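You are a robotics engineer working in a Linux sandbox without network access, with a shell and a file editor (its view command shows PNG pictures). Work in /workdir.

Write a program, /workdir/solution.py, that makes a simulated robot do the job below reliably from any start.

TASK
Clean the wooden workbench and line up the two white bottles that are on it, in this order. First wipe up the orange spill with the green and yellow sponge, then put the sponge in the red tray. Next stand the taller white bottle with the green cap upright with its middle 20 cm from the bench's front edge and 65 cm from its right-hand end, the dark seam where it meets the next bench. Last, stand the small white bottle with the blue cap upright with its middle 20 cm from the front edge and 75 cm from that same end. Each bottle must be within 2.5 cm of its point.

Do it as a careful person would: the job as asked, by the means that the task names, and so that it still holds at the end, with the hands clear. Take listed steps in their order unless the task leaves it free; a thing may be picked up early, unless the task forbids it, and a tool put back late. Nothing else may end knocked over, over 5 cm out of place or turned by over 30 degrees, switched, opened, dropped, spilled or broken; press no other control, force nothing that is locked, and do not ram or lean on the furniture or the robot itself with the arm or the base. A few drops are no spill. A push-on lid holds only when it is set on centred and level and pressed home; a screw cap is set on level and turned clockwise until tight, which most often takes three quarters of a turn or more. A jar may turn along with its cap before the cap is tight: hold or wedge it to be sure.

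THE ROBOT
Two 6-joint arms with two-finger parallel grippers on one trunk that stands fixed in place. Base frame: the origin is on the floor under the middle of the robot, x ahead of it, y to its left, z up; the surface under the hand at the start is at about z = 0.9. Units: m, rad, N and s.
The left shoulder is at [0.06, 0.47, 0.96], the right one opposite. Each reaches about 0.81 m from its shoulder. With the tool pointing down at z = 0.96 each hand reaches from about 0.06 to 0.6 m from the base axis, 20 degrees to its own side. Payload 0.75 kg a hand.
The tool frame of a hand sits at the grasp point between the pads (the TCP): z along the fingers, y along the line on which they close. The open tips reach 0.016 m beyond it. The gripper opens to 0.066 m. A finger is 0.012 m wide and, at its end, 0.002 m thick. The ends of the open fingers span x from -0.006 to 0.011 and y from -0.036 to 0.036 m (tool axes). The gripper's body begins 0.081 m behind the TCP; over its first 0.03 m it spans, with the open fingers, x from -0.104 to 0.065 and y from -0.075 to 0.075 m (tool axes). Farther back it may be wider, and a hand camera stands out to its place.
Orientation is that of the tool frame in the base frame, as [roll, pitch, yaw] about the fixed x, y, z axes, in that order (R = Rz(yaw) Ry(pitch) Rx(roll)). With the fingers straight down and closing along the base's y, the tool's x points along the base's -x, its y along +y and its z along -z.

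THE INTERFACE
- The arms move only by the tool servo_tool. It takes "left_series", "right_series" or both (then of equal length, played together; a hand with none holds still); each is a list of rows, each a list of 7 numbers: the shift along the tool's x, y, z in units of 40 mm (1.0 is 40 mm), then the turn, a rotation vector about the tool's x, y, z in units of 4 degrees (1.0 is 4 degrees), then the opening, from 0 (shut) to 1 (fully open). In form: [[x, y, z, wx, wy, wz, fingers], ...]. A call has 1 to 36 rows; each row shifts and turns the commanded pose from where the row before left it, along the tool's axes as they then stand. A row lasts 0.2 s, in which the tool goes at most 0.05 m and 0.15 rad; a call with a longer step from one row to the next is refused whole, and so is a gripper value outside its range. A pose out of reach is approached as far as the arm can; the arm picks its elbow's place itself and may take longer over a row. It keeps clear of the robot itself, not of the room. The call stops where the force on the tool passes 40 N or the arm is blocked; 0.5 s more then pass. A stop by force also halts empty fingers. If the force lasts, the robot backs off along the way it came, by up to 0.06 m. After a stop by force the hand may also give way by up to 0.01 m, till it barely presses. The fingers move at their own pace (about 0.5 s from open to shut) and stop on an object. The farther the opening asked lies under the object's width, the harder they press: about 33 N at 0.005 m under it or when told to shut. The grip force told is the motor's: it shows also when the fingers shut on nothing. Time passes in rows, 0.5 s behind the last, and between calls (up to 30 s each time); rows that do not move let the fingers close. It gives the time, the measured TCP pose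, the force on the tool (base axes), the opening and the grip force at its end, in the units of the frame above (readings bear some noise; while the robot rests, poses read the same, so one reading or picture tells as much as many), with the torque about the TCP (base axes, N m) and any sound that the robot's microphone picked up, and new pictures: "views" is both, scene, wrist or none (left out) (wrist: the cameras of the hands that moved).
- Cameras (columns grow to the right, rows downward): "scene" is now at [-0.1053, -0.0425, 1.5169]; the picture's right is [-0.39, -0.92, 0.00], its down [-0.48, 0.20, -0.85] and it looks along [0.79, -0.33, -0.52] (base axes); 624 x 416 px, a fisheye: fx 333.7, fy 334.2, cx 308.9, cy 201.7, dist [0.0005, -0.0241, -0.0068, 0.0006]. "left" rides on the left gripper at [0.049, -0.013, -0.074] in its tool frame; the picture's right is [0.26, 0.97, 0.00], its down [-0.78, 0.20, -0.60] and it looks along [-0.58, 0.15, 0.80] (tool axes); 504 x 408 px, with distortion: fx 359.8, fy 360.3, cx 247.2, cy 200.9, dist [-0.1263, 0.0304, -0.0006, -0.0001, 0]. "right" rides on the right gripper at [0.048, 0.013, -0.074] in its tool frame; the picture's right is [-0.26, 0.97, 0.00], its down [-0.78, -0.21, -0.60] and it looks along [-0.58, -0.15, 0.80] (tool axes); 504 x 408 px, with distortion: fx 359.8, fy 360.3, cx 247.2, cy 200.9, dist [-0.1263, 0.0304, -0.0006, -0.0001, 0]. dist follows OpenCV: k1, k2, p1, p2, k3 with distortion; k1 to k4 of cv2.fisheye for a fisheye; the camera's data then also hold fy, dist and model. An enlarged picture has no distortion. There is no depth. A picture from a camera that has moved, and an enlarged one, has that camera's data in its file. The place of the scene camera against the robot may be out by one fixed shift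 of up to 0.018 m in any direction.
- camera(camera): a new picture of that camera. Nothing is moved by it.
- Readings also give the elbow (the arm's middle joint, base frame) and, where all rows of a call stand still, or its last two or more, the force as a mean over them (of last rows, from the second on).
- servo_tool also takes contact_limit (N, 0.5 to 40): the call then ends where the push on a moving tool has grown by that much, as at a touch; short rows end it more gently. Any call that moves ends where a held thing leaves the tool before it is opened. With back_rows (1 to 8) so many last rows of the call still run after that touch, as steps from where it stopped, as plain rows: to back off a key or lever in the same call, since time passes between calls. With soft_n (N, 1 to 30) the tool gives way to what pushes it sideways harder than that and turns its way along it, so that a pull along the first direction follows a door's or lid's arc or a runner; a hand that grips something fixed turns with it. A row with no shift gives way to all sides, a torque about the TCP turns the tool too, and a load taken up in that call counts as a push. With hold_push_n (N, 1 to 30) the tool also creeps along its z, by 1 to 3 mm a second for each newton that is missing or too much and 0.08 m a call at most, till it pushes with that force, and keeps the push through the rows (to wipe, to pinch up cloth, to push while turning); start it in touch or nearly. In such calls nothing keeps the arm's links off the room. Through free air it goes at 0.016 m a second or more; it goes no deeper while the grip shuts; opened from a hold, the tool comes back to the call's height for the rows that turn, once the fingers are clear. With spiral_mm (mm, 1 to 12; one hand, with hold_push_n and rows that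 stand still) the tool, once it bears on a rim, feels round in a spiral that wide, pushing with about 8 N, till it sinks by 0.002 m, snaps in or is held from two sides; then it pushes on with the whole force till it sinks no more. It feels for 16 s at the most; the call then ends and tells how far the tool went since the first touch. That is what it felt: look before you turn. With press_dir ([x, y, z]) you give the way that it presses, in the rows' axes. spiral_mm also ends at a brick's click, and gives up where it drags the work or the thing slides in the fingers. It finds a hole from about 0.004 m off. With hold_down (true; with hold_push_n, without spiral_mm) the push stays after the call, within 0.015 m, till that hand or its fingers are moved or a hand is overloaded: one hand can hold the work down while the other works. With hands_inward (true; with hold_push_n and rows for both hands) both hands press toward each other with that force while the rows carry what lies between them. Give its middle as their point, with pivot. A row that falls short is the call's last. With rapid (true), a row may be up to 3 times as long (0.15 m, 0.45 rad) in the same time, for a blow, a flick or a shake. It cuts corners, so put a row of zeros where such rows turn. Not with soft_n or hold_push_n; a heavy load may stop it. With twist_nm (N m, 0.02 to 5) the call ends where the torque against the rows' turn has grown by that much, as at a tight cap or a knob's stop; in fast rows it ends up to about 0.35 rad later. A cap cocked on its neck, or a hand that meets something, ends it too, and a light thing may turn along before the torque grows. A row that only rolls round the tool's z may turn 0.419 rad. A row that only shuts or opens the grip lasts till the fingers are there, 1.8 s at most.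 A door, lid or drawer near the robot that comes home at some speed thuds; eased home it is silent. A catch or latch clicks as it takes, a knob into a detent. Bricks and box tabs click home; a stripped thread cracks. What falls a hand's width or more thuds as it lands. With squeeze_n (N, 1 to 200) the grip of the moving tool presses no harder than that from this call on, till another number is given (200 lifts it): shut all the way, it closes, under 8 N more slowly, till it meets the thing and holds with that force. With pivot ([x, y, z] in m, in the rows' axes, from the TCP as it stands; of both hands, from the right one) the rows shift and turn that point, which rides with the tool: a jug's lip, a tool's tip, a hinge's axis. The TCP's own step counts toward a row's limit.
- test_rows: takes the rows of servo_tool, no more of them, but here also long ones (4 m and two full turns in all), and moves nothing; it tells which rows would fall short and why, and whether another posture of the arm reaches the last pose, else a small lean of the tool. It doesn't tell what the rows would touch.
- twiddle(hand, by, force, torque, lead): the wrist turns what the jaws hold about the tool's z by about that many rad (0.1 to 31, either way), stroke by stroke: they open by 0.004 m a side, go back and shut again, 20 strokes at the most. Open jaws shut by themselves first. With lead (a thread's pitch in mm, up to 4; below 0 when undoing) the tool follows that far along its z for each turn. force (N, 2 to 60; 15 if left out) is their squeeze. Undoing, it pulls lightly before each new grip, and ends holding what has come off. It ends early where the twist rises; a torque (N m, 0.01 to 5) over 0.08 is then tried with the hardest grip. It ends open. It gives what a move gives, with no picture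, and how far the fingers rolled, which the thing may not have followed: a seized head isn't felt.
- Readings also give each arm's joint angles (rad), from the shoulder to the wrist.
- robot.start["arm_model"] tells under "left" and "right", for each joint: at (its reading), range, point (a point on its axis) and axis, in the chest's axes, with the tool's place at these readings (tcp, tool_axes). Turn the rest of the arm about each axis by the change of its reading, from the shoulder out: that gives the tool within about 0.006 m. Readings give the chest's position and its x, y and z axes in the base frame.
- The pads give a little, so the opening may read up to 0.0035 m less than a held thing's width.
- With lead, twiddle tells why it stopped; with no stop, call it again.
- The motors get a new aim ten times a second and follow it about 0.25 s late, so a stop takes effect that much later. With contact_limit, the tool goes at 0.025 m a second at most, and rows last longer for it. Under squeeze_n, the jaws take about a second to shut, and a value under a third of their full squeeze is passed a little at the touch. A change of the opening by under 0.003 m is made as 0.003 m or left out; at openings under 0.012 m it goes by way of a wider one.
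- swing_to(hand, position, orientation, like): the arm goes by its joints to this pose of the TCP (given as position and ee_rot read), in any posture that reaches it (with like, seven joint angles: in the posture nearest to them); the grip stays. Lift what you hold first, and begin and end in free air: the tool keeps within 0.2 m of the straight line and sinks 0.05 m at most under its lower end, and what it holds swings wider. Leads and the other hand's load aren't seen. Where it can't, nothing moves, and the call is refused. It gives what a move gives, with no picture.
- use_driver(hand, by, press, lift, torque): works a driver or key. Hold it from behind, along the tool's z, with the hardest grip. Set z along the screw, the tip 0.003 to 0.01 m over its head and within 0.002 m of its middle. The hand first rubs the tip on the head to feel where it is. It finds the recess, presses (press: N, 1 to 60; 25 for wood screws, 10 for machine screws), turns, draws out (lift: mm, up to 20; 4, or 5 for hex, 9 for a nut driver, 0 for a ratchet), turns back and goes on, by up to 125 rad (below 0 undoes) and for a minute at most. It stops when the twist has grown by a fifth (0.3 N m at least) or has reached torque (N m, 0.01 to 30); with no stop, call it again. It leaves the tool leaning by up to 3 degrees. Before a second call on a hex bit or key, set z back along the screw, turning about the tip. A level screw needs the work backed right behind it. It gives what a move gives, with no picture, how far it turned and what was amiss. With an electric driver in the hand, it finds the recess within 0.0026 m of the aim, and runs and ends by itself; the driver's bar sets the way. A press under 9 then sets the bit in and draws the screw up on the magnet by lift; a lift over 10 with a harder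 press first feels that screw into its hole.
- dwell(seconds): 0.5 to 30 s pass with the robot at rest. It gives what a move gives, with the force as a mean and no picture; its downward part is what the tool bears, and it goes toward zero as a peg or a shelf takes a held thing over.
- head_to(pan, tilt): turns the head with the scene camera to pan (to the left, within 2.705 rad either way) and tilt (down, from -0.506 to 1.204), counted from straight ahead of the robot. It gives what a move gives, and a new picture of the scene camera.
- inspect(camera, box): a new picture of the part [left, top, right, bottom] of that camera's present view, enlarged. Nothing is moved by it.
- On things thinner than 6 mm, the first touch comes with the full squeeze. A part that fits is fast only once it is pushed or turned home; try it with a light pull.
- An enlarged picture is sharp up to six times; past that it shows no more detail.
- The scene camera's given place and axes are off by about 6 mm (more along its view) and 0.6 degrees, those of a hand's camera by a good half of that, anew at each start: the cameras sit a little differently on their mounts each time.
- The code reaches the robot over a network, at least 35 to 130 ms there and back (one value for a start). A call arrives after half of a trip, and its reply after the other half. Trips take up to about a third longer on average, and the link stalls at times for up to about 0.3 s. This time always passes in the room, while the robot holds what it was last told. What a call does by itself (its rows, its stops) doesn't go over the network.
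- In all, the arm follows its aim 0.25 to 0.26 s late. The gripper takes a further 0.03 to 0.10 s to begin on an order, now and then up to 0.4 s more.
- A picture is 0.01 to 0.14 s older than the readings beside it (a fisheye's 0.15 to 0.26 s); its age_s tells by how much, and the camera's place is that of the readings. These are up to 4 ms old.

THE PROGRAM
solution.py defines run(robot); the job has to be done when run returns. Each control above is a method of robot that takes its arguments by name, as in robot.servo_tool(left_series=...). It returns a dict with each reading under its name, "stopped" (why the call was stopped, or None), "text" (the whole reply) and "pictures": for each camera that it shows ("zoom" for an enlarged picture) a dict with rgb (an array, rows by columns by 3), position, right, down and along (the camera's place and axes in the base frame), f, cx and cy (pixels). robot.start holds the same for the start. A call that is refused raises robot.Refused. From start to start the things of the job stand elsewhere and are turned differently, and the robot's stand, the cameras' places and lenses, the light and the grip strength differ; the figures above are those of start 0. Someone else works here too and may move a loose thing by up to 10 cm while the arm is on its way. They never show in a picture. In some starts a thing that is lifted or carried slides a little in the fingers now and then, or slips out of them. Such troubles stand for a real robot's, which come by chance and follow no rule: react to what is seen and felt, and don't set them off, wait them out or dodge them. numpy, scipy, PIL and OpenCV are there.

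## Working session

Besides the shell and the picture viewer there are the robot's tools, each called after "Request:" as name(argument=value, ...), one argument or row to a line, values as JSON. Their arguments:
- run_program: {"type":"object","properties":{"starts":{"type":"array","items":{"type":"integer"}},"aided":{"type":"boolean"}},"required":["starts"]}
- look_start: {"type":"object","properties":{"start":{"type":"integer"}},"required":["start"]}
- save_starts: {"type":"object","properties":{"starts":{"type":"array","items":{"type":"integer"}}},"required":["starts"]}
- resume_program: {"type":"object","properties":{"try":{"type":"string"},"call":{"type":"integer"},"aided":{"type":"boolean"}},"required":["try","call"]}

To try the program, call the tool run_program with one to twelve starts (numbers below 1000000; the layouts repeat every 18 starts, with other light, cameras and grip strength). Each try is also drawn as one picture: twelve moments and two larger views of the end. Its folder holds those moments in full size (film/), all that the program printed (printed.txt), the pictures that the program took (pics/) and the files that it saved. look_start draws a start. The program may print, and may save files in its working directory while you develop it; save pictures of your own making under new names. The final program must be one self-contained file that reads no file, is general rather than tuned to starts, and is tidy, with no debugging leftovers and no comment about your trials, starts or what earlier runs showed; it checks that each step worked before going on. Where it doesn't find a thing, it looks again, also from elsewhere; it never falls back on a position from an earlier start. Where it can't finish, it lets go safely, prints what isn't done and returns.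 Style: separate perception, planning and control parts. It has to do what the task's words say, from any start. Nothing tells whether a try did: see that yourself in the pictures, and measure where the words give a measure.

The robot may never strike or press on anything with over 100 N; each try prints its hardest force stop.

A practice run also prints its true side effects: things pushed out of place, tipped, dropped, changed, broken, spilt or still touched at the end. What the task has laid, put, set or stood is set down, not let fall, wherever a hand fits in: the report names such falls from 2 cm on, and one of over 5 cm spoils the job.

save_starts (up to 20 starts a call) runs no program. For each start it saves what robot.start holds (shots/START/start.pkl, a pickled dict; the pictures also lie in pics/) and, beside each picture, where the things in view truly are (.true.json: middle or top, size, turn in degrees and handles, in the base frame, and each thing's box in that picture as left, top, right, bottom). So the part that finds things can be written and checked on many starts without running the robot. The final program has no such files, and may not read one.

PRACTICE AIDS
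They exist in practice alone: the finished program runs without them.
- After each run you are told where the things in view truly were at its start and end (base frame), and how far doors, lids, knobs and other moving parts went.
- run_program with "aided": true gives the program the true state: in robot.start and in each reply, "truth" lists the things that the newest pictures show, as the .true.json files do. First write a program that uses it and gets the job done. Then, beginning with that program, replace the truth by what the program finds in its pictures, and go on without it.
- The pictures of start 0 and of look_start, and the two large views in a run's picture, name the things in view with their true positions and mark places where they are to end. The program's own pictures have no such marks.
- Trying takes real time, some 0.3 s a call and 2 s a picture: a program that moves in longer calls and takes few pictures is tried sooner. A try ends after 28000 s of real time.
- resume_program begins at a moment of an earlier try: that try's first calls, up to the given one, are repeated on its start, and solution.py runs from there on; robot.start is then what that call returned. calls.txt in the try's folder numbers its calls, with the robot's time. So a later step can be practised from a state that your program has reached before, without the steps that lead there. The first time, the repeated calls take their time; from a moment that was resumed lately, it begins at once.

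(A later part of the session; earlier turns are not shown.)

```bash
cd /workdir; cat src/b_perception.py
```

```text
# ======================================================================================
# Perception: pictures, colours and fitting shapes to them
# ======================================================================================

WOOD_RGB = np.array([0.70, 0.565, 0.36])
WOOD_HUE = 36.2


class Colours:
    """The colour classes of a picture, white-balanced on the bench's wood."""

    def __init__(self, rgb):
        image = cv2.GaussianBlur(rgb.astype(np.float32) / 255, (0, 0), 0.8)
        hue, saturation, value = cv2.split(cv2.cvtColor(image, cv2.COLOR_RGB2HSV))
        wood = (abs(hue - WOOD_HUE) < 9) & (abs(saturation - 0.48) < 0.17) & (value > 0.35)
        if wood.mean() > 0.02:
            image *= (WOOD_RGB / np.median(image[wood], axis=0)).astype(np.float32)
        self.hue, self.saturation, self.value = cv2.split(cv2.cvtColor(image, cv2.COLOR_RGB2HSV))

    def mask(self, name):
        hue, saturation, value = self.hue, self.saturation, self.value
        if name == "dark":
            return value < 0.25
        if name == "arm":
            return (value < 0.25) | (value < 0.38) & (saturation < 0.25)
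        if name == "white":
            return (saturation < 0.33) & (value > 0.36)
        middle, spread, least_saturation, least_value = {
            "green": (128, 50, 0.25, 0.10), "blue": (220, 28, 0.35, 0.15), "red": (0, 20, 0.55, 0.12),
            "yellow": (57, 14.5, 0.45, 0.3), "wood": (35, 7.5, 0.3, 0.28)}[name]
        return ((abs((hue - middle + 180) % 360 - 180) < spread)
                & (saturation > least_saturation) & (value > least_value))


class View:
    """A picture with its lens and the pose of its camera (x right, y down, z along)."""

    def __init__(self, picture, camera=None):
        self.rgb = np.ascontiguousarray(picture["rgb"])
        axes = np.transpose([picture["right"], picture["down"], picture["along"]])
        self.camera = camera or Pose(np.array(picture["position"], float),
                                     Rotation.from_matrix(axes).as_matrix())
        self.focal = np.array([picture["f"], picture.get("fy", picture["f"])], float)
        self.centre = np.array([picture["cx"], picture["cy"]], float)
        self.size = np.array(self.rgb.shape[1::-1])
        self.lens, self.distortion = picture.get("model"), picture.get("dist")

    @cached_property
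    def colours(self):
        return Colours(self.rgb)

    def _distorted(self, r):
        k = self.distortion
        if self.lens == "fisheye":
            a = np.arctan(r)
            return a * (1 + k[0] * a**2 + k[1] * a**4 + k[2] * a**6 + k[3] * a**8)
        if self.lens == "radial":
            return r * (1 + k[0] * r**2 + k[1] * r**4 + k[4] * r**6)
        return r

    def _flat(self, points):
        local = (np.asarray(points, float) - self.camera.position) @ self.camera.axes
        return local[..., :2] / np.maximum(local[..., 2:], 0.005)

    def project(self, points):
        flat = self._flat(points)
        radius = np.linalg.norm(flat, axis=-1, keepdims=True)
        return unit(flat) * self._distorted(radius) * self.focal + self.centre

    def rays(self, pixels):
        bent = (np.asarray(pixels, float) - self.centre) / self.focal
        radius = np.linalg.norm(bent, axis=-1, keepdims=True)
        table = np.tan(np.linspace(0, 1.25, 2000))
        flat = unit(bent) * np.interp(radius, self._distorted(table), table)
        return unit(np.concatenate([flat, np.ones_like(radius)], -1) @ self.camera.axes.T)

    def on_level(self, pixels, z):
        return meet_level(self.camera.position, self.rays(pixels), z)

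    def sample(self, image, points):
        """The image's values where the points show; NaN outside the picture."""
        return sample_pixels(image, self.project(points))

    def outline(self, solid, spacing=0.0015):
        """Points along the outline of a convex solid, and their outward normals in the picture."""
        corners = solid[cv2.convexHull(self._flat(solid).astype(np.float32), returnPoints=False)[:, 0]]
        edges = np.roll(corners, -1, axis=0) - corners
        lengths = np.maximum(np.linalg.norm(edges, axis=1), 1e-9)
        ends = np.cumsum(lengths)
        along = np.arange(spacing / 2, ends[-1], spacing)
        index = np.searchsorted(ends, along)
        points = corners[index] + edges[index] * (1 - (ends[index] - along) / lengths[index])[:, None]
        tangents = unit(self.project(points + 1e-4 * unit(edges[index])) - self.project(points))
        return points, np.stack([tangents[:, 1], -tangents[:, 0]], axis=1)

    def silhouette(self, solid):
        mask = np.zeros(self.rgb.shape[:2], np.uint8)
        pixels = np.clip(self.project(self.outline(solid, 0.003)[0]), -2000, 3000)
        cv2.fillPoly(mask, [np.round(pixels * 8).astype(np.int32)], 1, shift=3)
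        return mask > 0


def meet_level(origin, rays, z):
    return origin + rays * (z - origin[2]) / rays[..., 2:]


def sample_pixels(image, pixels):
    if image.ndim == 3:
        return np.stack([sample_pixels(image[..., c], pixels) for c in range(image.shape[2])], -1)
    return ndimage.map_coordinates(image.astype(np.float32), [pixels[..., 1], pixels[..., 0]],
                                   order=1, cval=np.nan)


def morph(mask, operation, size):
    kernel = cv2.getStructuringElement(cv2.MORPH_ELLIPSE, (size, size))
    return cv2.morphologyEx(mask.astype(np.uint8), operation, kernel) > 0


def blobs(mask, least_area):
    count, labels, stats, _ = cv2.connectedComponentsWithStats(mask.astype(np.uint8))
    return [labels == i for i in range(1, count) if stats[i, cv2.CC_STAT_AREA] >= least_area]


def pixels_of(mask):
    return np.argwhere(mask)[:, ::-1].astype(float)


def match_edges(view, solid, image, reach):
    """Pairs points of a solid's outline with the nearest places where a mask ends or colours change.

    Returns the points, their normals, the matched pixels, and how many points were in sight.
    """
    points, normals = view.outline(solid)
    pixels = view.project(points)
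    offsets = np.arange(-reach - 6, reach + 7)
    profiles = sample_pixels(image, pixels[:, None] + offsets[:, None] * normals[:, None])
    edge = ndimage.correlate1d(profiles, np.array([1, 1, 1, 0, -1, -1, -1]) / 3, axis=1)
    if image.ndim == 3:
        edge = np.sqrt(np.linalg.norm(edge, axis=2) / 60)
    in_sight = np.isfinite(edge[:, reach + 6])
    edge = np.nan_to_num(edge).clip(0)
    peak = (edge * (1 - 0.4 * abs(offsets) / reach) * (abs(offsets) <= reach)).argmax(axis=1)
    rows = np.flatnonzero(in_sight & (edge[np.arange(len(peak)), peak] > 0.6))
    window = peak[rows, None] + np.arange(-3, 4)
    weights = edge[rows[:, None], window] ** 2
    offset = (weights * offsets[window]).sum(axis=1) / weights.sum(axis=1)
    return points[rows], normals[rows], pixels[rows] + offset[:, None] * normals[rows], in_sight.sum()


def fit_pose(view, parts, pose, pivot, turn_spread, shift_spread, reaches=(12, 6, 3, 3), hidden=None):
    """Moves a thing till the outline of each part lies on the edges of that part's image.

    The spreads say how far it may be expected to turn about the pivot and to shift, by axis.
    Returns the pose and the share of the visible outline that has an edge under it.
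    """
    spread = np.concatenate([np.broadcast_to(turn_spread, 3), np.broadcast_to(shift_spread, 3)])
    images = [cv2.GaussianBlur(image.astype(np.float32), (0, 0), 0.6) for _, image in parts]
    for image in images if hidden is not None else ():
        image[hidden] = np.nan
    state, support = np.zeros(6), 0.0

    def moved(x):
        return Pose.motion(x[:3] * spread[:3], x[3:] * spread[3:], pivot) @ pose

    for reach in reaches:
        now = moved(state)
        found = [match_edges(view, now.apply(solid), image, reach) for (solid, _), image in zip(parts, images)]
        points, normals, targets = (np.vstack([f[i] for f in found]) for i in range(3))
        if len(points) < 15:
            return now, 0.0
        points = now.inverse().apply(points)
        softness, weight = max(1.0, reach / 3), np.sqrt(min(1.0, 40 / len(points)))

        def misfit(x):
            return ((view.project(moved(x).apply(points)) - targets) * normals).sum(axis=1)

        def residuals(x):
            error = misfit(x) / softness
            return np.concatenate([weight * softness * np.sign(error) * np.sqrt(np.log1p(error**2)), x])

        state = least_squares(residuals, state, method="lm", max_nfev=150).x
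        support = (abs(misfit(state)) < 2.5).sum() / sum(f[3] for f in found)
    return moved(state), support


# ---- Straight edges: the robot's deck and the bench -------------------------------------

DECK_Z, DECK_BACK, DECK_FRONT, DECK_SIDE = 0.8828, -0.2325, 0.1549, 0.5583


def colour_step(strip):
    return np.linalg.norm(ndimage.gaussian_filter1d(strip, 1.5, axis=1, order=1), axis=2)


def rising_step(strip):
    return ndimage.gaussian_filter1d(strip, 3, axis=1, order=1).clip(0)


def dark_line(strip):
    smooth = ndimage.gaussian_filter1d(strip, 1.5, axis=1)
    return (np.minimum(np.roll(smooth, 9, axis=1), np.roll(smooth, -9, axis=1)) - smooth).clip(0)


def trace_line(view, image, start, end, across, reach, respond, most_slant=0.05):
    """Points on the strongest straight feature within reach of a level line, a millimetre at a time.

    Returns None if no feature runs along a good part of the line.
    """
    start, end, across = np.array([start, end, across], float)
    length, step, slack = np.linalg.norm(end - start), 0.001, 4
    along, offsets = np.linspace(0, 1, int(length / 0.004)), np.arange(-reach, reach, step)
    points = start + along[:, None, None] * (end - start) + offsets[:, None] * across
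    response = np.nan_to_num(respond(view.sample(image, points)))
    capped = np.minimum(response, np.percentile(response.max(axis=1), 50))

    def sheared(slant):
        return np.round(slant * length * (along - 0.5) / step).astype(int)

    def sums(slant):
        columns = np.arange(len(offsets)) + sheared(slant)[:, None]
        return np.take_along_axis(capped, columns.clip(0, len(offsets) - 1), axis=1).sum(axis=0)

    slant = max(np.arange(-most_slant, most_slant, 0.002), key=lambda s: sums(s).max())
    found, strengths = [], []
    for row, column in enumerate(sums(slant).argmax() + sheared(slant)):
        if slack <= column < len(offsets) - slack:
            peak = column - slack + response[row, column - slack:column + slack + 1].argmax()
            if abs(peak - column) < slack:
                before, top, after = response[row, peak - 1:peak + 2]
                fraction = 0.5 * (before - after) / min(before - 2 * top + after, -1e-9)
                found.append(points[row, peak] + fraction * step * across)
                strengths.append(top)
    if len(found) < 0.25 * len(along):
        return None
    return np.array(found)[np.array(strengths) > 0.3 * np.percentile(strengths, 80)]


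def calibrate_on_deck(view):
    """The head camera's true pose, from the outline of the robot's own deck; None if that fails."""
    given, spread = view.camera, np.array([0.012] * 3 + [0.014] * 3)
    back, front, side = DECK_BACK + 0.02, DECK_FRONT - 0.01, DECK_SIDE - 0.02
    edges = [((back, DECK_SIDE), (front, DECK_SIDE), 1), ((back, -DECK_SIDE), (front, -DECK_SIDE), 1),
             ((DECK_BACK, -side), (DECK_BACK, side), 0), ((DECK_FRONT, -side), (DECK_FRONT, side), 0)]
    state = np.zeros(6)

    def camera(x):
        return Pose.motion(x[:3] * spread[:3], x[3:] * spread[3:], given.position) @ given

    def misfits(x, sightings):
        pose = camera(x)
        return [meet_level(pose.position, rays @ pose.axes.T, DECK_Z)[:, axis] - value
                for rays, axis, value in sightings]

    for count, reach in ((3, 0.06), (4, 0.012)):
        sightings = []
        for start, end, axis in edges[:count]:
            points = trace_line(view, view.rgb, (*start, DECK_Z), (*end, DECK_Z), np.eye(3)[axis],
                                reach, colour_step)
            if points is None:
                return None
            sightings.append((unit(points - view.camera.position) @ view.camera.axes, axis, start[axis]))
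        state = least_squares(
            lambda x: np.concatenate([m * 1000 * np.sqrt(20 / len(m)) for m in misfits(x, sightings)] + [0.5 * x]),
            state, loss="soft_l1", f_scale=0.4).x
        view.camera = camera(state)
    worst = max(np.median(abs(m)) for m in misfits(state, sightings))
    return view.camera if worst < 0.0015 and abs(state).max() < 4 else None


def line_through(points):
    """The middle and the direction of a level line through points, ignoring strays."""
    dx, dy, x, y = cv2.fitLine(points[:, :2].astype(np.float32) * 1000, cv2.DIST_HUBER, 1.0, 0.01, 1e-4).ravel()
    return np.array([x / 1000, y / 1000, BENCH_Z]), np.array([dx, dy, 0.0])


def find_bench_front(view):
    """A pose on the line where the bench's wood ends toward the robot: x inward, y to the left."""
    points = trace_line(view, view.colours.mask("wood"), (0.28, -0.5, BENCH_Z), (0.28, 0.4, BENCH_Z),
                        (1, 0, 0), 0.14, rising_step, most_slant=0.15)
    if points is None or len(points) < 100:
        return None
    middle, direction = line_through(points)
    return Pose.level(middle, heading_of(direction * np.sign(direction[1])) - np.pi / 2)


def find_bench_corner(view, front):
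    """The top's front right corner (x inward, y to the left), where the seam bends down the front face."""
    inward, left = front.axes[:, 0], front.axes[:, 1]
    start = front.position + (-0.72 - front.position[1]) * left + 0.04 * inward
    value = view.colours.value
    points = trace_line(view, value, start, start + 0.25 * inward, left, 0.27, dark_line, most_slant=0.03)
    if points is None or len(points) < 40:
        return None
    seam = front.inverse().apply(points)[:, 1]
    seam = np.polyval(np.polyfit(front.inverse().apply(points)[:, 0], seam, 1), 0.02)
    insets, depths = np.arange(-0.02, 0.07, 0.001), np.arange(0.003, 0.022, 0.002)
    face = front.apply([[(inset, seam, -depth) for inset in insets] for depth in depths])
    darkness = np.nan_to_num(dark_line(view.sample(value, face))).mean(axis=0)
    if darkness.max() < 0.08:
        return None
    return front @ Pose.level((insets[darkness.argmax()], seam + 0.0035, 0))


# ---- The things on the bench ------------------------------------------------------------------

FLAT_TURNS, FLAT_SHIFTS = (1e-4, 1e-4, 0.3), (0.02, 0.02, 1e-5)


def within_work_area(points):
    return (points[..., 0] > 0.17) & (points[..., 0] < 0.65) & (abs(points[..., 1]) < 0.58)


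def axes_along(direction):
    """Axes with z along the direction and y level."""
    if abs(direction[2]) > 0.999:
        return np.eye(3)
    sideways = unit(np.cross(UP, direction))
    return np.stack([np.cross(sideways, direction), sideways, direction], axis=1)


def silhouettes(view, places, margin):
    covered = np.zeros(view.rgb.shape[:2], bool)
    for thing, pose in places.items():
        covered |= view.silhouette(pose.apply(thing.skin))
    return morph(covered, cv2.MORPH_DILATE, 2 * margin + 1)


def cover_of(view, thing, places):
    """Where other things may cover the thing."""
    covered = silhouettes(view, {other: pose for other, pose in places.items() if other not in (thing, TRAY)}, 2)
    if thing is SPONGE and TRAY in places:
        for wall in TRAY.walls_facing(places[TRAY].inverse().apply(view.camera.position)):
            covered |= view.silhouette(places[TRAY].apply(wall))
    return covered


def arm_mask(view, balls):
    """The black pixels near the balls (x, y, z, radius) that stand for the arms."""
    near = np.zeros(view.rgb.shape[:2], np.uint8)
    depths = (balls[:, :3] - view.camera.position) @ view.camera.axes[:, 2]
    for pixel, radius, depth in zip(view.project(balls[:, :3]), balls[:, 3], depths):
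        if depth > 0.15:
            cv2.circle(near, (int(pixel[0]), int(pixel[1])), int((radius + 0.02) * view.focal[0] / depth), 1, -1)
    return morph(view.colours.mask("arm") & (near > 0), cv2.MORPH_DILATE, 7)


def refit(view, thing, pose, hidden, reaches=(12, 6, 3, 3)):
    """Slides and turns a thing on the bench till it matches the view."""
    return fit_pose(view, thing.parts(view.colours), pose, pose.position, FLAT_TURNS, FLAT_SHIFTS, reaches, hidden)


def bottle_likeness(view, bottle, feet, direction, own, white):
    """How well bottles with these feet and this axis would match the masks of their colours, from 0 to 1."""
    rays = unit(feet - view.camera.position)
    sideways, either = unit(np.cross(direction, rays)), np.maximum(own, white)

    def share(mask, heights, sides, margin=0.0):
        marks = np.array([(h, s * (bottle.radius_at(h) + margin)) for h in heights for s in sides])
        seen = view.sample(mask, feet[:, None] + marks[:, :1] * direction + marks[:, 1:] * sideways[:, None])
        return (np.nansum(seen, axis=1) + 0.25) / (np.isfinite(seen).sum(axis=1) + 0.5)

    shoulder, tip = bottle.body[2][1], bottle.height - 0.004
    # The shoulder hides the lower part of a cap that points away from the camera.
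    hidden_to = shoulder + 0.008 + bottle.radius / np.tan(np.arccos(np.mean(rays @ direction)))
    cap = np.linspace(np.clip(hidden_to, bottle.cap[0][1] + 0.002, tip - 0.003), tip, 3)
    trunk = np.linspace(0.004, shoulder, 6)
    return (share(own, cap, (-0.5, 0, 0.5)) * share(either, trunk, (-0.75, 0, 0.75))
            * share(white, (shoulder - 0.004, shoulder), (-0.75, 0.75))
            * (1 - 0.7 * share(own, cap, (-1, 1), 0.005)) * (1 - 0.7 * share(either, trunk, (-1, 1), 0.005)))


def match_bottle(view, bottle, directions, hidden):
    """The best pose of a bottle on the bench whose axis has one of the directions, and its outline's support."""
    own, white = (np.where(hidden, np.nan, view.colours.mask(name)) for name in (bottle.colour, "white"))
    pixels, either = pixels_of(own > 0), np.maximum(own, white)
    pixels, mark = pixels[::len(pixels) // 3000 + 1], bottle.height - 0.007
    best_likeness, best = 0.25, None
    for direction in directions:
        feet = view.on_level(pixels, BENCH_Z + (mark if direction[2] else bottle.radius)) - mark * direction
        feet = feet[within_work_area(feet)]
        feet = feet if direction[2] else feet[view.sample(either, feet + 0.01 * direction) > 0.5]
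        likeness = bottle_likeness(view, bottle, feet, direction, own, white) if len(feet) else np.zeros(1)
        if likeness.max() > best_likeness:
            best_likeness, best = likeness.max(), Pose(feet[likeness.argmax()], axes_along(direction))
    return refit(view, bottle, best, hidden, (5, 3, 3)) if best else (None, 0.0)


def find_bottle(view, bottle, hidden):
    """The pose of a bottle, or None. One that stands also looks much like one that lies, but not the other way round."""
    standing, support = match_bottle(view, bottle, [UP], hidden)
    if support < 0.7:
        directions = [level_direction(heading) for heading in np.radians(np.arange(0, 360, 10))]
        lying, lying_support = match_bottle(view, bottle, directions, hidden)
        if lying_support > max(support + 0.2, 0.55):
            return lying
    return standing if support > 0.5 else None


def find_box(view, thing, rests, hidden):
    """The pose of the tray or the sponge, which lies on the bench in one of the given ways; or None."""
    parts = thing.parts(view.colours)
    marked, whole = (morph(parts[index][1] & ~hidden, cv2.MORPH_OPEN, 3) for index in (0, -1))

    def match(pose, blob):
        """The share of the blob and the silhouette together in which the right colour shows."""
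        mark, silhouette = (view.silhouette(pose.apply(parts[index][0])) & ~hidden for index in (0, -1))
        if thing is SPONGE and pose.inverse().apply(view.camera.position)[2] < 0:
            mark &= ~view.silhouette(pose.apply(SPONGE.foam))
        return (silhouette & whole & (mark == marked)).sum() / (silhouette | blob).sum()

    least_area = (0.03 * view.focal[0] / np.linalg.norm(view.camera.position - (0.4, 0, BENCH_Z))) ** 2
    best = (0.55, None)
    for blob, rest in product(blobs(morph(whole, cv2.MORPH_CLOSE, 7), least_area), rests):
        middle = view.on_level(pixels_of(blob).mean(axis=0), BENCH_Z + max(rest.position[2], 0.02))
        if within_work_area(middle) and (blob & marked).any():
            guesses = [Pose.level((*middle[:2], BENCH_Z), a) @ rest for a in np.radians(np.arange(0, 180, 15))]
            guesses.sort(key=lambda guess: -match(guess, blob))
            for guess in guesses[:3] if match(guesses[0], blob) > 0.25 else []:
                pose = refit(view, thing, guess, hidden)[0]
                best = max(best, (match(pose, blob), pose), key=lambda scored: scored[0])
    return best[1]


def find_thing(view, thing, hidden):
    if thing is TRAY:
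        return find_box(view, TRAY, [IDENTITY], hidden)
    if thing is SPONGE:
        rolled = [Pose(np.zeros(3), turn((quarter * np.pi / 2, 0, 0))) for quarter in range(4)]
        return find_box(view, SPONGE, [SPONGE.laid(pose, np.zeros(3), 0) for pose in rolled], hidden)
    return find_bottle(view, thing, hidden)


def sight_held_bottle(view, bottle, expected, hidden):
    """The pose of a held bottle that may lean or have slid down, or None.

    One view gives no depth: a bottle that shows low is taken to have slid, one that shows high to be further off.
    """
    parts, grip, eye = bottle.parts(view.colours), expected.apply(bottle.grip_height * UP), view.camera.position
    ray = search_near(view, parts, expected, hidden).apply(bottle.grip_height * UP) - eye
    point = eye + ray * max(np.linalg.norm((grip - eye)[:2]) / np.linalg.norm(ray[:2]), (grip - eye)[2] / ray[2])
    seen, support = fit_pose(view, parts, expected.shifted(point - grip), point, (0.04, 0.02, 1e-4),
                             (1e-4, 0.008, 0.008), (24, 16, 8, 4, 3), hidden)
    return seen if support > 0.5 else None


def bare_share(view, thing, pose):
    """The share of the thing's silhouette in which bare bench shows."""
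    margin = 0.005 * view.focal[0] / np.linalg.norm(pose.position - view.camera.position)
    inside = morph(view.silhouette(pose.apply(thing.skin)), cv2.MORPH_ERODE, 2 * int(margin) + 1)
    return (view.colours.mask("wood") & inside).sum() / max(inside.sum(), 1)


def displacement(thing, before, after):
    """How far a thing's surface has moved between two poses, its symmetries aside."""
    return cKDTree(after.apply(thing.skin)).query(before.apply(thing.skin))[0].max()


def bench_grid(low, high, spacing):
    ticks = [np.arange(a, b, spacing) for a, b in zip(low, high)]
    return np.stack(np.meshgrid(*ticks, [BENCH_Z], indexing="ij"), -1)[:, :, 0]


def find_orange(view, corner, least_area):
    """Points all over the patches that are both redder and more saturated than the wood."""
    colours, spacing = view.colours, 0.002
    bare = morph(colours.mask("wood"), cv2.MORPH_ERODE, 7)
    orange = (cv2.medianBlur(colours.hue, 5) < WOOD_HUE - 1.8) & (cv2.medianBlur(colours.saturation, 5) > 0.55)
    grid = bench_grid((corner.position[0] + 0.01, -0.58), (0.72, 0.58), spacing)
    patches = blobs(view.sample(orange & bare, grid) > 0.5, least_area / spacing**2)
    return [grid[patch] for patch in sorted(patches, key=np.sum, reverse=True)]


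def find_clutter(view, corner, places):
    """Points over the places where other things cover the wood: the large ones, and all of them."""
    grid = bench_grid((corner.position[0] + 0.02, -0.58), (0.72, 0.58), 0.005)
    other = view.sample(~view.colours.mask("wood") & ~silhouettes(view, places, 6), grid) > 0.5
    return grid[morph(other, cv2.MORPH_OPEN, 8)] + 0.03 * UP, grid[morph(other, cv2.MORPH_OPEN, 3)]


# ---- The things, seen from a hand ------------------------------------------------------------

FULL_GAP = 0.066


def finger_solid(side, gap, base=-0.02):
    """A finger from its tip back to z = base, in the tool frame."""
    share = (0.016 - base) / 0.036
    ends = [(0.016, -0.0012, 0.0085, 0.001),
            (base, -0.0012 - 0.0066 * share, 0.0085 + 0.0083 * share, 0.001 + 0.0125 * share)]
    return np.array([(x, side * (gap / 2 + y), z) for z, x0, x1, thickness in ends
                     for x in (x0, x1) for y in (0, thickness)])


def calibrate_on_fingers(view, gap):
    """The hand camera's true pose in the tool frame, from a view given in that frame; or None."""
    parts = [(finger_solid(side, gap), view.colours.mask("dark")) for side in (-1, 1)]
    seen, support = fit_pose(view, parts, IDENTITY, view.camera.position, 0.005, 0.004, (30, 15, 6, 3, 3))
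    return seen.inverse() @ view.camera if support > 0.45 else None


def finger_mask(view, hand, gap):
    fingers = [view.silhouette(hand.apply(finger_solid(side, gap, base=-0.04))) for side in (-1, 1)]
    return morph(fingers[0] | fingers[1], cv2.MORPH_DILATE, 7)


def search_near(view, parts, pose, hidden, reach=0.03):
    """Shifts a thing by up to reach to where it best covers its colours."""
    marks = []
    for solid, mask in parts:
        points, _ = view.outline(pose.apply(solid), 0.004)
        outward = unit(points - points.mean(axis=0))
        image = np.where(hidden, np.nan, mask)
        marks += [(image, points - 0.003 * outward, 1), (image, points + 0.004 * outward, -1)]
    ticks = np.arange(-reach, reach + 0.001, 0.003)
    shifts = np.array(list(product(ticks, ticks, (-0.012, 0, 0.012)))) @ view.camera.axes.T
    scores = -0.1 * np.linalg.norm(shifts, axis=1) / reach
    for image, points, sign in marks:
        seen = view.sample(image, points + shifts[:, None])
        scores += sign * (np.nansum(seen, axis=1) + 2) / (np.isfinite(seen).sum(axis=1) + 4) / len(parts)
    return pose.shifted(shifts[scores.argmax()])


def sight_from_hand(view, thing, expected, hand, gap, search=True):
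    """Where a hand's camera sees a thing that should be near the expected pose, or None."""
    parts, hidden = thing.parts(view.colours), finger_mask(view, hand, gap)
    if expected.lean > 1:
        parts = parts[1:]  # The coloured part may be out of sight where it is not on top.
    guess = search_near(view, parts, expected, hidden) if search else expected
    seen, support = fit_pose(view, parts[:1], guess, guess.position, 0.04, 0.008, (24, 16, 8, 4, 3), hidden)
    if support > 0.3 and thing in BOTTLES:
        # Shaded white is hard to tell from wood by its colour, so the body is matched by contrast.
        parts = [*parts[:-1], (parts[-1][0], view.rgb)]
        seen, support = fit_pose(view, parts, seen, seen.position, 0.04, 0.004, (14, 8, 4, 3), hidden)
    return seen if support > 0.45 else None


def lies_between_fingers(view, expected, hand, gap):
    """Whether the sponge lies flat between the open fingers, with no dent from a tip that has landed on it."""
    seen = sight_from_hand(view, SPONGE, expected, hand, gap, search=False)
    if not seen or abs(hand.inverse().apply(seen.position)[1]) > 0.007 or abs(seen.axes[2, 1]) > 0.17:
        return False
    top = view.silhouette(seen.apply(slab(0.05, 0.061, 0.001, (np.copysign(0.016, seen.axes[2, 2]),))))
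    return (top & (view.colours.mask("wood") | view.colours.mask("red"))).sum() < 0.006 * top.sum()
```

```bash
cd /workdir; cat src/c_planning.py
```

```text
# ======================================================================================
# Planning: what the arms reach, what they keep clear of, and which way they go
# ======================================================================================

STANDOFF, LIFT = 0.08, 0.02
MARGIN, TIGHT_MARGIN = 0.005, -0.006  # The balls that stand for a hand are a little larger than it is.
SPONGE_GRIP_DEPTH, TOPPLING_PUSH = 0.006, 0.055
FREE_DEPTH = 0.38  # Machines stand on the bench beyond this distance from its front edge.
HEADINGS = np.radians(np.arange(-180, 180, 12))
# How far the leading fingertip is outside the sponge's side and under its top, and how the hand leans.
STRADDLE = ((0.015, -0.012, 0.4), (0.015, 0.006, 0.4), (0.008, 0.007, 0.4), (0.001, 0.007, 0.4),
            (-0.003, 0.008, 0.32), (-0.006, 0.008, 0.22), (-0.009, 0.009, 0.11), (-0.012, 0.011, 0.0))
WIPING_PATTERN = np.array([(-1, -1), (-1, 1), (0, 1), (0, -1), (1, -1), (1, 1),
                           (-1, 1), (-1, 0), (1, 0), (1, -1), (-1, -1), (0, 0)])


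def tool_pose(position, heading, tilt):
    """A hand whose fingers point down and are then swung toward the heading by the tilt."""
    axes = turn(heading * UP) @ turn((0, -tilt, 0)) @ np.diag([-1.0, 1.0, -1.0])
    return Pose(np.asarray(position, float), axes)


def backed(hand, distance):
    return hand.shifted(-distance * hand.axes[:, 2])


def stands(pose):
    return pose.lean < 0.5


def stacked(poses):
    return np.array([pose.position for pose in poses]), np.array([pose.axes for pose in poses])


def dot(a, b):
    return (a * b).sum(axis=-1)


@dataclass(frozen=True, eq=False)
class Scene:
    """The bench's front right corner, the poses of the job's things, and points on other things.

    The hands keep clear of the clutter; nothing is put down on the litter, which includes small flat things.
    """
    corner: Pose
    places: dict
    clutter: np.ndarray
    litter: np.ndarray

    def having(self, thing, pose):
        return replace(self, places={**self.places, thing: pose})

    def without(self, thing):
        return replace(self, places={other: pose for other, pose in self.places.items() if other is not thing})

    def in_tray(self, points, slack=0.0):
        return (abs(self.places[TRAY].inverse().apply(points)[..., :2]) < TRAY.inside / 2 + slack).all()

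    def rests_in_tray(self):
        tray = self.places[TRAY]
        headings = heading_of(tray.axes[:, 0]) + np.radians([q + a for q in range(0, 360, 90) for a in (-12, 0, 12)])
        return [rest for x, y in ((0, 0), (0.012, 0), (-0.012, 0), (0, 0.012), (0, -0.012))
                for rest in lying_on(SPONGE, self.places[SPONGE], tray.apply((x, y, TRAY.floor)), headings)]


@dataclass(frozen=True, eq=False)
class Load:
    """A held thing with its pose in the tool frame."""
    thing: object
    hold: Pose

    def hand_at(self, pose):
        return pose @ self.hold.inverse()

    def stays_up(self, hands):
        """Whether it keeps off the bench while the hand goes through these poses."""
        lowest = [(hand @ self.hold).apply(self.thing.skin)[:, 2].min() for hand in hands]
        return min(lowest) > min(lowest[0], lowest[-1], BENCH_Z + 0.012) - 0.003


class ArmShape:
    """An arm's reach and the room that it takes."""

    def __init__(self, start, side):
        model = start["arm_model"][side]
        shoulder, elbow, wrist = (np.array(model["point"][joint]) for joint in (1, 3, 5))
        self.side = side
        self.shoulder = shoulder + start["chest position"]
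        self.upper, self.fore, self.hand = np.linalg.norm([elbow - shoulder, wrist - elbow, model["tcp"] - wrist], axis=1)
        sign = 1 if side == "left" else -1
        self.park = tool_pose((0.27, sign * 0.485 - 0.035, 1.15), 0, 0)
        self.vantages = [tool_pose((0.4, sign * y, 1.15), -sign * np.pi / 2, 0) for y in (0.4, 0.15)]
        fingers = [(0.004, s * (FULL_GAP / 2 + y), z, r) for s in (-1, 1) for y, z, r in (
            (-0.003, 0.011, 0.006), (-0.001, 0, 0.009), (0.002, -0.015, 0.012), (0.005, -0.035, 0.016),
            (0.012, -0.06, 0.02))]
        rail = [(0, y, -0.1, 0.026) for y in (-0.054, -0.018, 0.018, 0.054)]
        mounts = [(0.049, -sign * 0.013, -0.08, 0.02), (-0.045, 0, -0.1, 0.03), (-0.085, 0, -0.09, 0.032)]
        self.hand_balls = np.array(fingers + rail + mounts + [(0, 0, z, 0.04) for z in (-0.13, -0.165, -0.2)])

    def _elbows_and_wrists(self, positions, axes):
        wrists = positions - self.hand * axes[:, :, 2]
        spans = np.linalg.norm(wrists - self.shoulder, axis=1, keepdims=True)
        outward = (wrists - self.shoulder) / spans
        along = np.minimum((self.upper**2 - self.fore**2 + spans**2) / (2 * spans), self.upper)
        upward = unit(UP - outward * outward[:, 2:])
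        return self.shoulder + along * outward + np.sqrt((self.upper**2 - along**2).clip(0)) * upward, wrists

    def joint_angles(self, poses):
        """For each pose the angles of the three joints that place the wrist: swing, shoulder and elbow."""
        elbows, wrists = self._elbows_and_wrists(*stacked(poses))
        outward = unit((wrists - self.shoulder) * (1, 1, 0))
        upper, fore = (np.arctan2(link[:, 2], dot(link, outward)) for link in (elbows - self.shoulder, wrists - elbows))
        return np.transpose([heading_of(outward.T), upper, fore - upper])

    def slack(self, pose):
        """How far at least friction keeps these joints behind their orders; it grows with the arm's leverage."""
        _, (wrist,) = self._elbows_and_wrists(*stacked([pose]))
        return np.array([0.0025, 0.0045 + 0.028 * np.linalg.norm((wrist - self.shoulder)[:2]), 0.007])

    def turned(self, pose, angles):
        """The hand's pose after these joints have turned on by the angles."""
        (elbow,), (wrist,) = self._elbows_and_wrists(*stacked([pose]))
        (swing, shoulder, bend), hinge = angles, unit(np.cross(wrist - self.shoulder, UP))
        return (Pose.motion(swing * UP, 0, self.shoulder) @ Pose.motion(shoulder * hinge, 0, self.shoulder)
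                @ Pose.motion(bend * hinge, 0, elbow) @ pose)

    def ease(self, poses):
        """How freely the arm reaches each pose: 1 is with ease, below 0 is not at all."""
        positions, axes = stacked(poses)
        elbows, wrists = self._elbows_and_wrists(positions, axes)
        forearm, fingers, closing = unit(wrists - elbows), axes[:, :, 2], axes[:, :, 1]
        elbow_axis, wrist_axis = unit(np.cross(UP, wrists - self.shoulder)), unit(np.cross(forearm, fingers))
        span = np.linalg.norm(wrists - self.shoulder, axis=1)
        bend, swivel, roll = (np.arccos(dot(a, b).clip(-1, 1))
                              for a, b in ((forearm, fingers), (elbow_axis, wrist_axis), (wrist_axis, closing)))
        return np.min([(self.upper + self.fore - 0.01 - span) / 0.03, (span - 0.2) / 0.05, (bend - 0.25) / 0.2,
                       (2.1 - bend) / 0.2, (1.9 - swivel) / 0.6, (2.9 - roll) / 0.3], axis=0).clip(max=1)

    def comfort(self, hand):
        """From 0 down: the further the hand is turned from facing away from the shoulder, the lower."""
        facing = heading_of(hand.axes[:, 1]) - np.pi / 2
        return -0.35 * abs(wrapped(facing - heading_of(hand.position - self.shoulder)))

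    def balls(self, poses):
        """For each pose, balls (x, y, z, radius) that fill the hand and the forearm."""
        positions, axes = stacked(poses)
        elbows, wrists = self._elbows_and_wrists(positions, axes)
        hand = positions[:, None] + self.hand_balls[:, :3] @ axes.transpose(0, 2, 1)
        forearm = wrists[:, None] + np.linspace(0.15, 1, 6)[:, None] * (elbows - wrists)[:, None]
        radii = np.tile(np.append(self.hand_balls[:, 3], [0.035] * 6), (len(poses), 1))
        return np.dstack([np.hstack([hand, forearm]), radii])


def grasps(thing, pose):
    """Hand poses that take the thing as it stands or lies, each with how much it is liked."""
    if thing is SPONGE:
        point = pose.position + (SPONGE.extent(pose)[2] / 2 - SPONGE_GRIP_DEPTH) * UP
        headings = heading_of(pose.axes[:, 0]) + np.array([0, np.pi])
        tilts, liked = (-20, 0, 12, 20, 25, 30, 38), 25
    elif stands(pose):
        point, headings, tilts, liked = pose.apply(thing.grip_height * UP), HEADINGS, (15, 25, 35, 45, 52, 58), 45
    else:
        point = pose.apply(thing.grip_height * UP) + 0.003 * UP
        headings = heading_of(pose.axes[:, 2]) + np.array([0, np.pi])
        tilts, liked = (-45, -35, 0, 20, 35, 45), 35
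    return [(tool_pose(point, heading, np.radians(tilt)), -abs(tilt - liked) / 60)
            for heading in headings for tilt in tilts]


def fingertip(hand, side):
    """The lower corner of one open finger's end."""
    return min(hand.apply([(x, side * FULL_GAP / 2, 0.016) for x in (-0.002, 0.011)]), key=lambda corner: corner[2])


def leant(hand, lean):
    """The hand, leant about its grasp point so that the finger on its +y side dips."""
    return replace(hand, axes=turn(lean * unit(np.cross(UP, hand.axes[:, 1]))) @ hand.axes)


def over_sponge(hand, lying, height):
    """The hand, raised or lowered till its lower fingertip is so high above the sponge's top."""
    top = lying.position[2] + SPONGE.extent(lying)[2] / 2
    return hand.shifted((top + height - min(fingertip(hand, side)[2] for side in (-1, 1))) * UP)


def standing_on(point):
    return [Pose.level(point, heading) for heading in HEADINGS]


def lying_on(thing, pose, point, headings=HEADINGS):
    """Poses of a thing that lies on a point, turned to each heading, with the same side down as now."""
    if thing is SPONGE:
        return [SPONGE.laid(pose, point, heading) for heading in headings]
    return [Pose(point + thing.radius * UP - thing.height / 2 * direction, axes_along(direction))
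            for direction in map(level_direction, headings)]


@dataclass(frozen=True, eq=False)
class Pick:
    shape: ArmShape
    hand: Pose
    load: Load
    score: float

    def is_like(self, other):
        return self.shape is other.shape and self.hand.is_near(other.hand, 0.02, 0.3)


class Planner:
    """Plans how to handle one thing among all the others. Picks that have failed are tried last."""

    def __init__(self, scene, shapes, thing=None, failed=(), margin=MARGIN):
        self.scene, self.shapes, self.thing, self.failed, self.margin = scene, shapes, thing, failed, margin
        self.pose = scene.places.get(thing)
        skins = [pose.apply(other.skin) for other, pose in scene.places.items() if other is not thing]
        self.obstacles = cKDTree(np.vstack(skins + [scene.clutter]))

    def clearance(self, points):
        return self.obstacles.query(points, distance_upper_bound=0.12)[0]

    def merit(self, shape, poses, load=None, ample=0.022):
        """For each hand pose the lesser of its ease and its clearance: 1 is ample, below 0 is impossible."""
        merit = shape.ease(poses)
        reached = np.flatnonzero(merit > -0.5)
        if len(reached):
            poses = [poses[i] for i in reached]
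            balls = shape.balls(poses)
            clearance = (self.clearance(balls[..., :3]) - balls[..., 3]).min(axis=1)
            if load:
                skin = load.hold.apply(load.thing.skin[::3])
                carried = self.clearance(np.array([pose.apply(skin) for pose in poses]))
                clearance = np.minimum(clearance, carried.min(axis=1))
            x, _, z, radius = balls[:, balls[0, :, 3] > 0.015].T
            within = np.minimum(z - BENCH_Z, self.scene.corner.position[0] + FREE_DEPTH - x) - radius
            merit[reached] = np.min([merit[reached], (clearance - self.margin) / ample, within.min(axis=0) / 0.015], axis=0)
        return merit

    def stop_merit(self, shape, hands, load=None):
        """How well the hand can stand at each pose, come and go along its fingers, and lift its load."""
        merit = self.merit(shape, hands, load)
        for index in np.flatnonzero(merit > 0):
            hand = hands[index]
            passing = [backed(hand, STANDOFF * share) for share in (0.33, 0.67, 1)] + [hand.shifted(LIFT * UP)]
            merit[index] = min(merit[index], self.merit(shape, passing).min())
        return merit

    def route(self, shape, start, end, load=None):
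        """Waypoints that lead safely from start to end, low down with a load; or None."""
        rotation = start.rotation_to(end)
        rotations = [rotation] + [rotation - 2 * np.pi * unit(rotation)] * int(np.linalg.norm(rotation) > 2)
        sideways = unit(np.cross(UP, end.position - start.position))
        climbs = [(0, False), *product((0.025, 0.05, 0.09, 0.14), (False, True))]
        if load and np.linalg.norm(rotation[:2]) > 0.5 and load.thing in BOTTLES:
            climbs = [(0.065, True), (0.1, True), (0.14, True)]  # A bottle that is righted swings its foot down.
        detours = sorted(((6 + 2 * steep if load else 0.5) * rise + 2 * abs(sidestep), rise, steep, sidestep)
                         for rise, steep in climbs for sidestep in (0, 0.05, -0.05, 0.1, -0.1, 0.16, -0.16))
        least_cost, best = np.inf, None
        for (cost, rise, steep, sidestep), rotation in product(detours, rotations):
            if cost > least_cost:
                break
            top = min(start.position[2], end.position[2]) + rise
            first, last = (pose.shifted(max(top - pose.position[2], 0) * UP) for pose in (start, end))
            middle = Pose((first.position + last.position) / 2 + sidestep * sideways, turn(rotation / 2) @ start.axes)
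            waypoints = [first] * steep + [middle, last, end]
            poses = [start] + start.steps_through(waypoints, 0.015, 0.15)
            merit = self.merit(shape, poses, load, ample=0.04)
            cost += 0.5 * ((1 - merit) ** 3).sum()
            if cost < least_cost and merit.min() > min(merit[0], 0) - 0.05 and (not load or load.stays_up(poses)):
                least_cost, best = cost, waypoints
        return best

    @cached_property
    def picks(self):
        """The possible ways to take the thing, best first."""
        hands, likings = zip(*grasps(self.thing, self.pose))
        picks = [Pick(shape, hand, Load(self.thing, hand.inverse() @ self.pose), merit + liking + shape.comfort(hand))
                 for shape in self.shapes
                 for merit, liking, hand in zip(self.stop_merit(shape, hands), likings, hands) if merit > 0]
        picks = [replace(pick, score=pick.score - 0.5 * sum(map(pick.is_like, self.failed))) for pick in picks]
        return sorted(picks, key=lambda pick: -pick.score)

    def set_downs(self, shape, load, rests):
        """The hand poses that leave the load in one of the rests, with their scores, best first."""
        hands = [load.hand_at(rest) for rest in rests]
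        scored = [(merit + shape.comfort(hand), hand)
                  for merit, hand in zip(self.stop_merit(shape, hands, load), hands) if merit > 0]
        return sorted(scored, key=lambda entry: -entry[0])

    def carry(self, shape, start, load, rests):
        """The hand pose that leaves the load in a rest, and the way to just above it; or None."""
        for _, hand in self.set_downs(shape, load, rests)[:4]:
            height = TRAY.height + 0.015 if self.scene.in_tray(hand.apply(load.hold.position)) else LIFT
            way = self.route(shape, start, hand.shifted(height * UP), load)
            if way:
                return hand, way
        return None

    def transfer(self, rests):
        """The best pick from which one arm can bring the thing to one of the rests, or None."""
        options = []
        for pick in self.picks:
            if options and pick.score + 1 < max(score for score, _ in options):
                break
            set_downs = self.set_downs(pick.shape, pick.load, rests)
            if set_downs:
                options.append((pick.score + set_downs[0][0], pick))
        for _, pick in sorted(options, key=lambda option: -option[0])[:5]:
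            if self.carry(pick.shape, pick.hand.shifted(LIFT * UP), pick.load, rests):
                return pick
        return None

    def free_spots(self, shunned):
        """Open places on the bench, away from the shunned points, nearest to the thing first."""
        front = self.scene.corner.position[0]
        spots = bench_grid((front + 0.075, -0.35), (front + 0.26, 0.36), 0.035).reshape(-1, 3)
        taken = cKDTree(np.vstack([shunned, self.scene.litter]))
        room = np.minimum(self.clearance(spots + 0.03 * UP), taken.query(spots)[0])
        cost = np.linalg.norm(spots - self.pose.position, axis=1) + 0.5 * abs(spots[:, 1]) - 4 * room.clip(max=0.12)
        return [spots[i] for i in np.argsort(cost) if room[i] > 0.075]

    def ways_to_rest(self, shunned):
        """Lists of poses in which the thing can rest on the free spots; the poses of a list are alike."""
        spots = self.free_spots(shunned)[:24:2]
        lying = [[rest] for spot in spots for rest in lying_on(self.thing, self.pose, spot, HEADINGS[::3])]
        if self.thing is SPONGE:
            return lying
        return [standing_on(spot) for spot in spots] + ([] if stands(self.pose) else lying)

    def put_aside(self, shunned, helps):
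        """A pick and the rests that bring the thing to a free spot, where it helps the scene; or None."""
        for rests in self.ways_to_rest(shunned) if self.picks else ():
            pick = self.transfer(rests)
            if pick and helps(self.scene.having(self.thing, rests[0])):
                return pick, rests
        return None

    def straddle(self, pick):
        """Hand poses that bring the fingers down round the sponge, which is nearly as broad as they open.

        The hand leans so that one fingertip goes down first, well outside the sponge. That finger keeps
        nudging the sponge while the hand rights itself, which leaves all the spare room to the other one.
        """
        _, breadth, height = SPONGE.extent(self.pose)

        def led_by(side):
            across, poses = side * pick.hand.axes[:, 1], []
            for outside, depth, lean in STRADDLE:
                hand = leant(pick.hand, side * lean)
                point = self.pose.position + (breadth / 2 + outside) * across + (height / 2 - depth) * UP
                poses.append(hand.shifted(point - fingertip(hand, side)))
            return poses

        return max(led_by(1), led_by(-1), key=lambda poses: self.merit(pick.shape, poses, pick.load).sum())

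    def rocking(self, shape, hand):
        """Hand poses that lean it to either side, as far as there is room."""
        leans = [[leant(hand, side * lean) for lean in (0.3, 0.2, 0.1)] for side in (-1, 1)]
        return [poses[np.argmax(np.append(self.merit(shape, poses[:-1]), 1) > 0)] for poses in leans]

    def toppling(self):
        """A pick of the sponge on its edge whose open hand can push it over, green face up if possible; or None."""
        for side, pick in product((-1, 1), self.picks):
            push = side * TOPPLING_PUSH * self.pose.axes[:, 2]
            landing = np.vstack([self.pose.apply(SPONGE.skin) + share * push for share in (0.6, 1.2)])
            hands = [pick.hand.shifted(share * push) for share in (0.5, 1)]
            on_bench = landing[:, 0].min() > self.scene.corner.position[0] + 0.01
            if on_bench and self.clearance(landing).min() > 0.01 and self.stop_merit(pick.shape, hands).min() > 0:
                return pick, push
        return None

    def strokes(self, shape, load, spill):
        """A score and the hand poses that rub the sponge to and fro over the spill's points; or None."""
        middle, size = (spill.min(axis=0) + spill.max(axis=0)) / 2, SPONGE.extent(self.pose)[:2]
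        shares, best = np.linspace(1, 0, 6), None
        for rest in lying_on(SPONGE, self.pose, middle):
            centre, level = load.hand_at(rest), turn(heading_of(rest.axes[:, 0]) * UP)[:, :2]
            if shape.ease([centre])[0] < -0.5:
                continue
            spots = (spill - middle) @ level
            sweep = np.maximum(abs(spots).max(axis=0) + 0.025 - size / 2, 0.022)
            offsets, merits = [], []
            for corner in WIPING_PATTERN * sweep:
                merit = self.merit(shape, [centre.shifted(level @ corner * share) for share in shares], load)
                if merit.max() > 0.2:
                    offsets.append(corner * shares[np.argmax(merit > 0.2)])
                    merits.append(merit[np.argmax(merit > 0.2)])
            if len(offsets) < 4:
                continue
            overhang = (size / 2 - abs(spots[:, None] - np.array(offsets))).min(axis=2).max(axis=1)
            score = 4 * np.mean((overhang / 0.015).clip(0, 1)) - 4 + np.mean(merits) + shape.comfort(centre)
            if (overhang > 0).mean() > 0.7 and (best is None or score > best[0]):
                best = (score, [centre.shifted(level @ offset) for offset in offsets])
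        return best

    def wiping_pick(self, spill):
        """The best pick of the sponge for wiping, if possible one that also takes it to the tray; or None."""
        options, rests = [], self.scene.rests_in_tray()
        for pick in self.picks[:12]:
            strokes = self.strokes(pick.shape, pick.load, spill)
            if strokes:
                onward = [1.5 + score for score, _ in self.set_downs(pick.shape, pick.load, rests)]
                options.append((pick.score + strokes[0] + max(onward, default=0), pick))
        return max(options, key=lambda option: option[0])[1] if options else None
```

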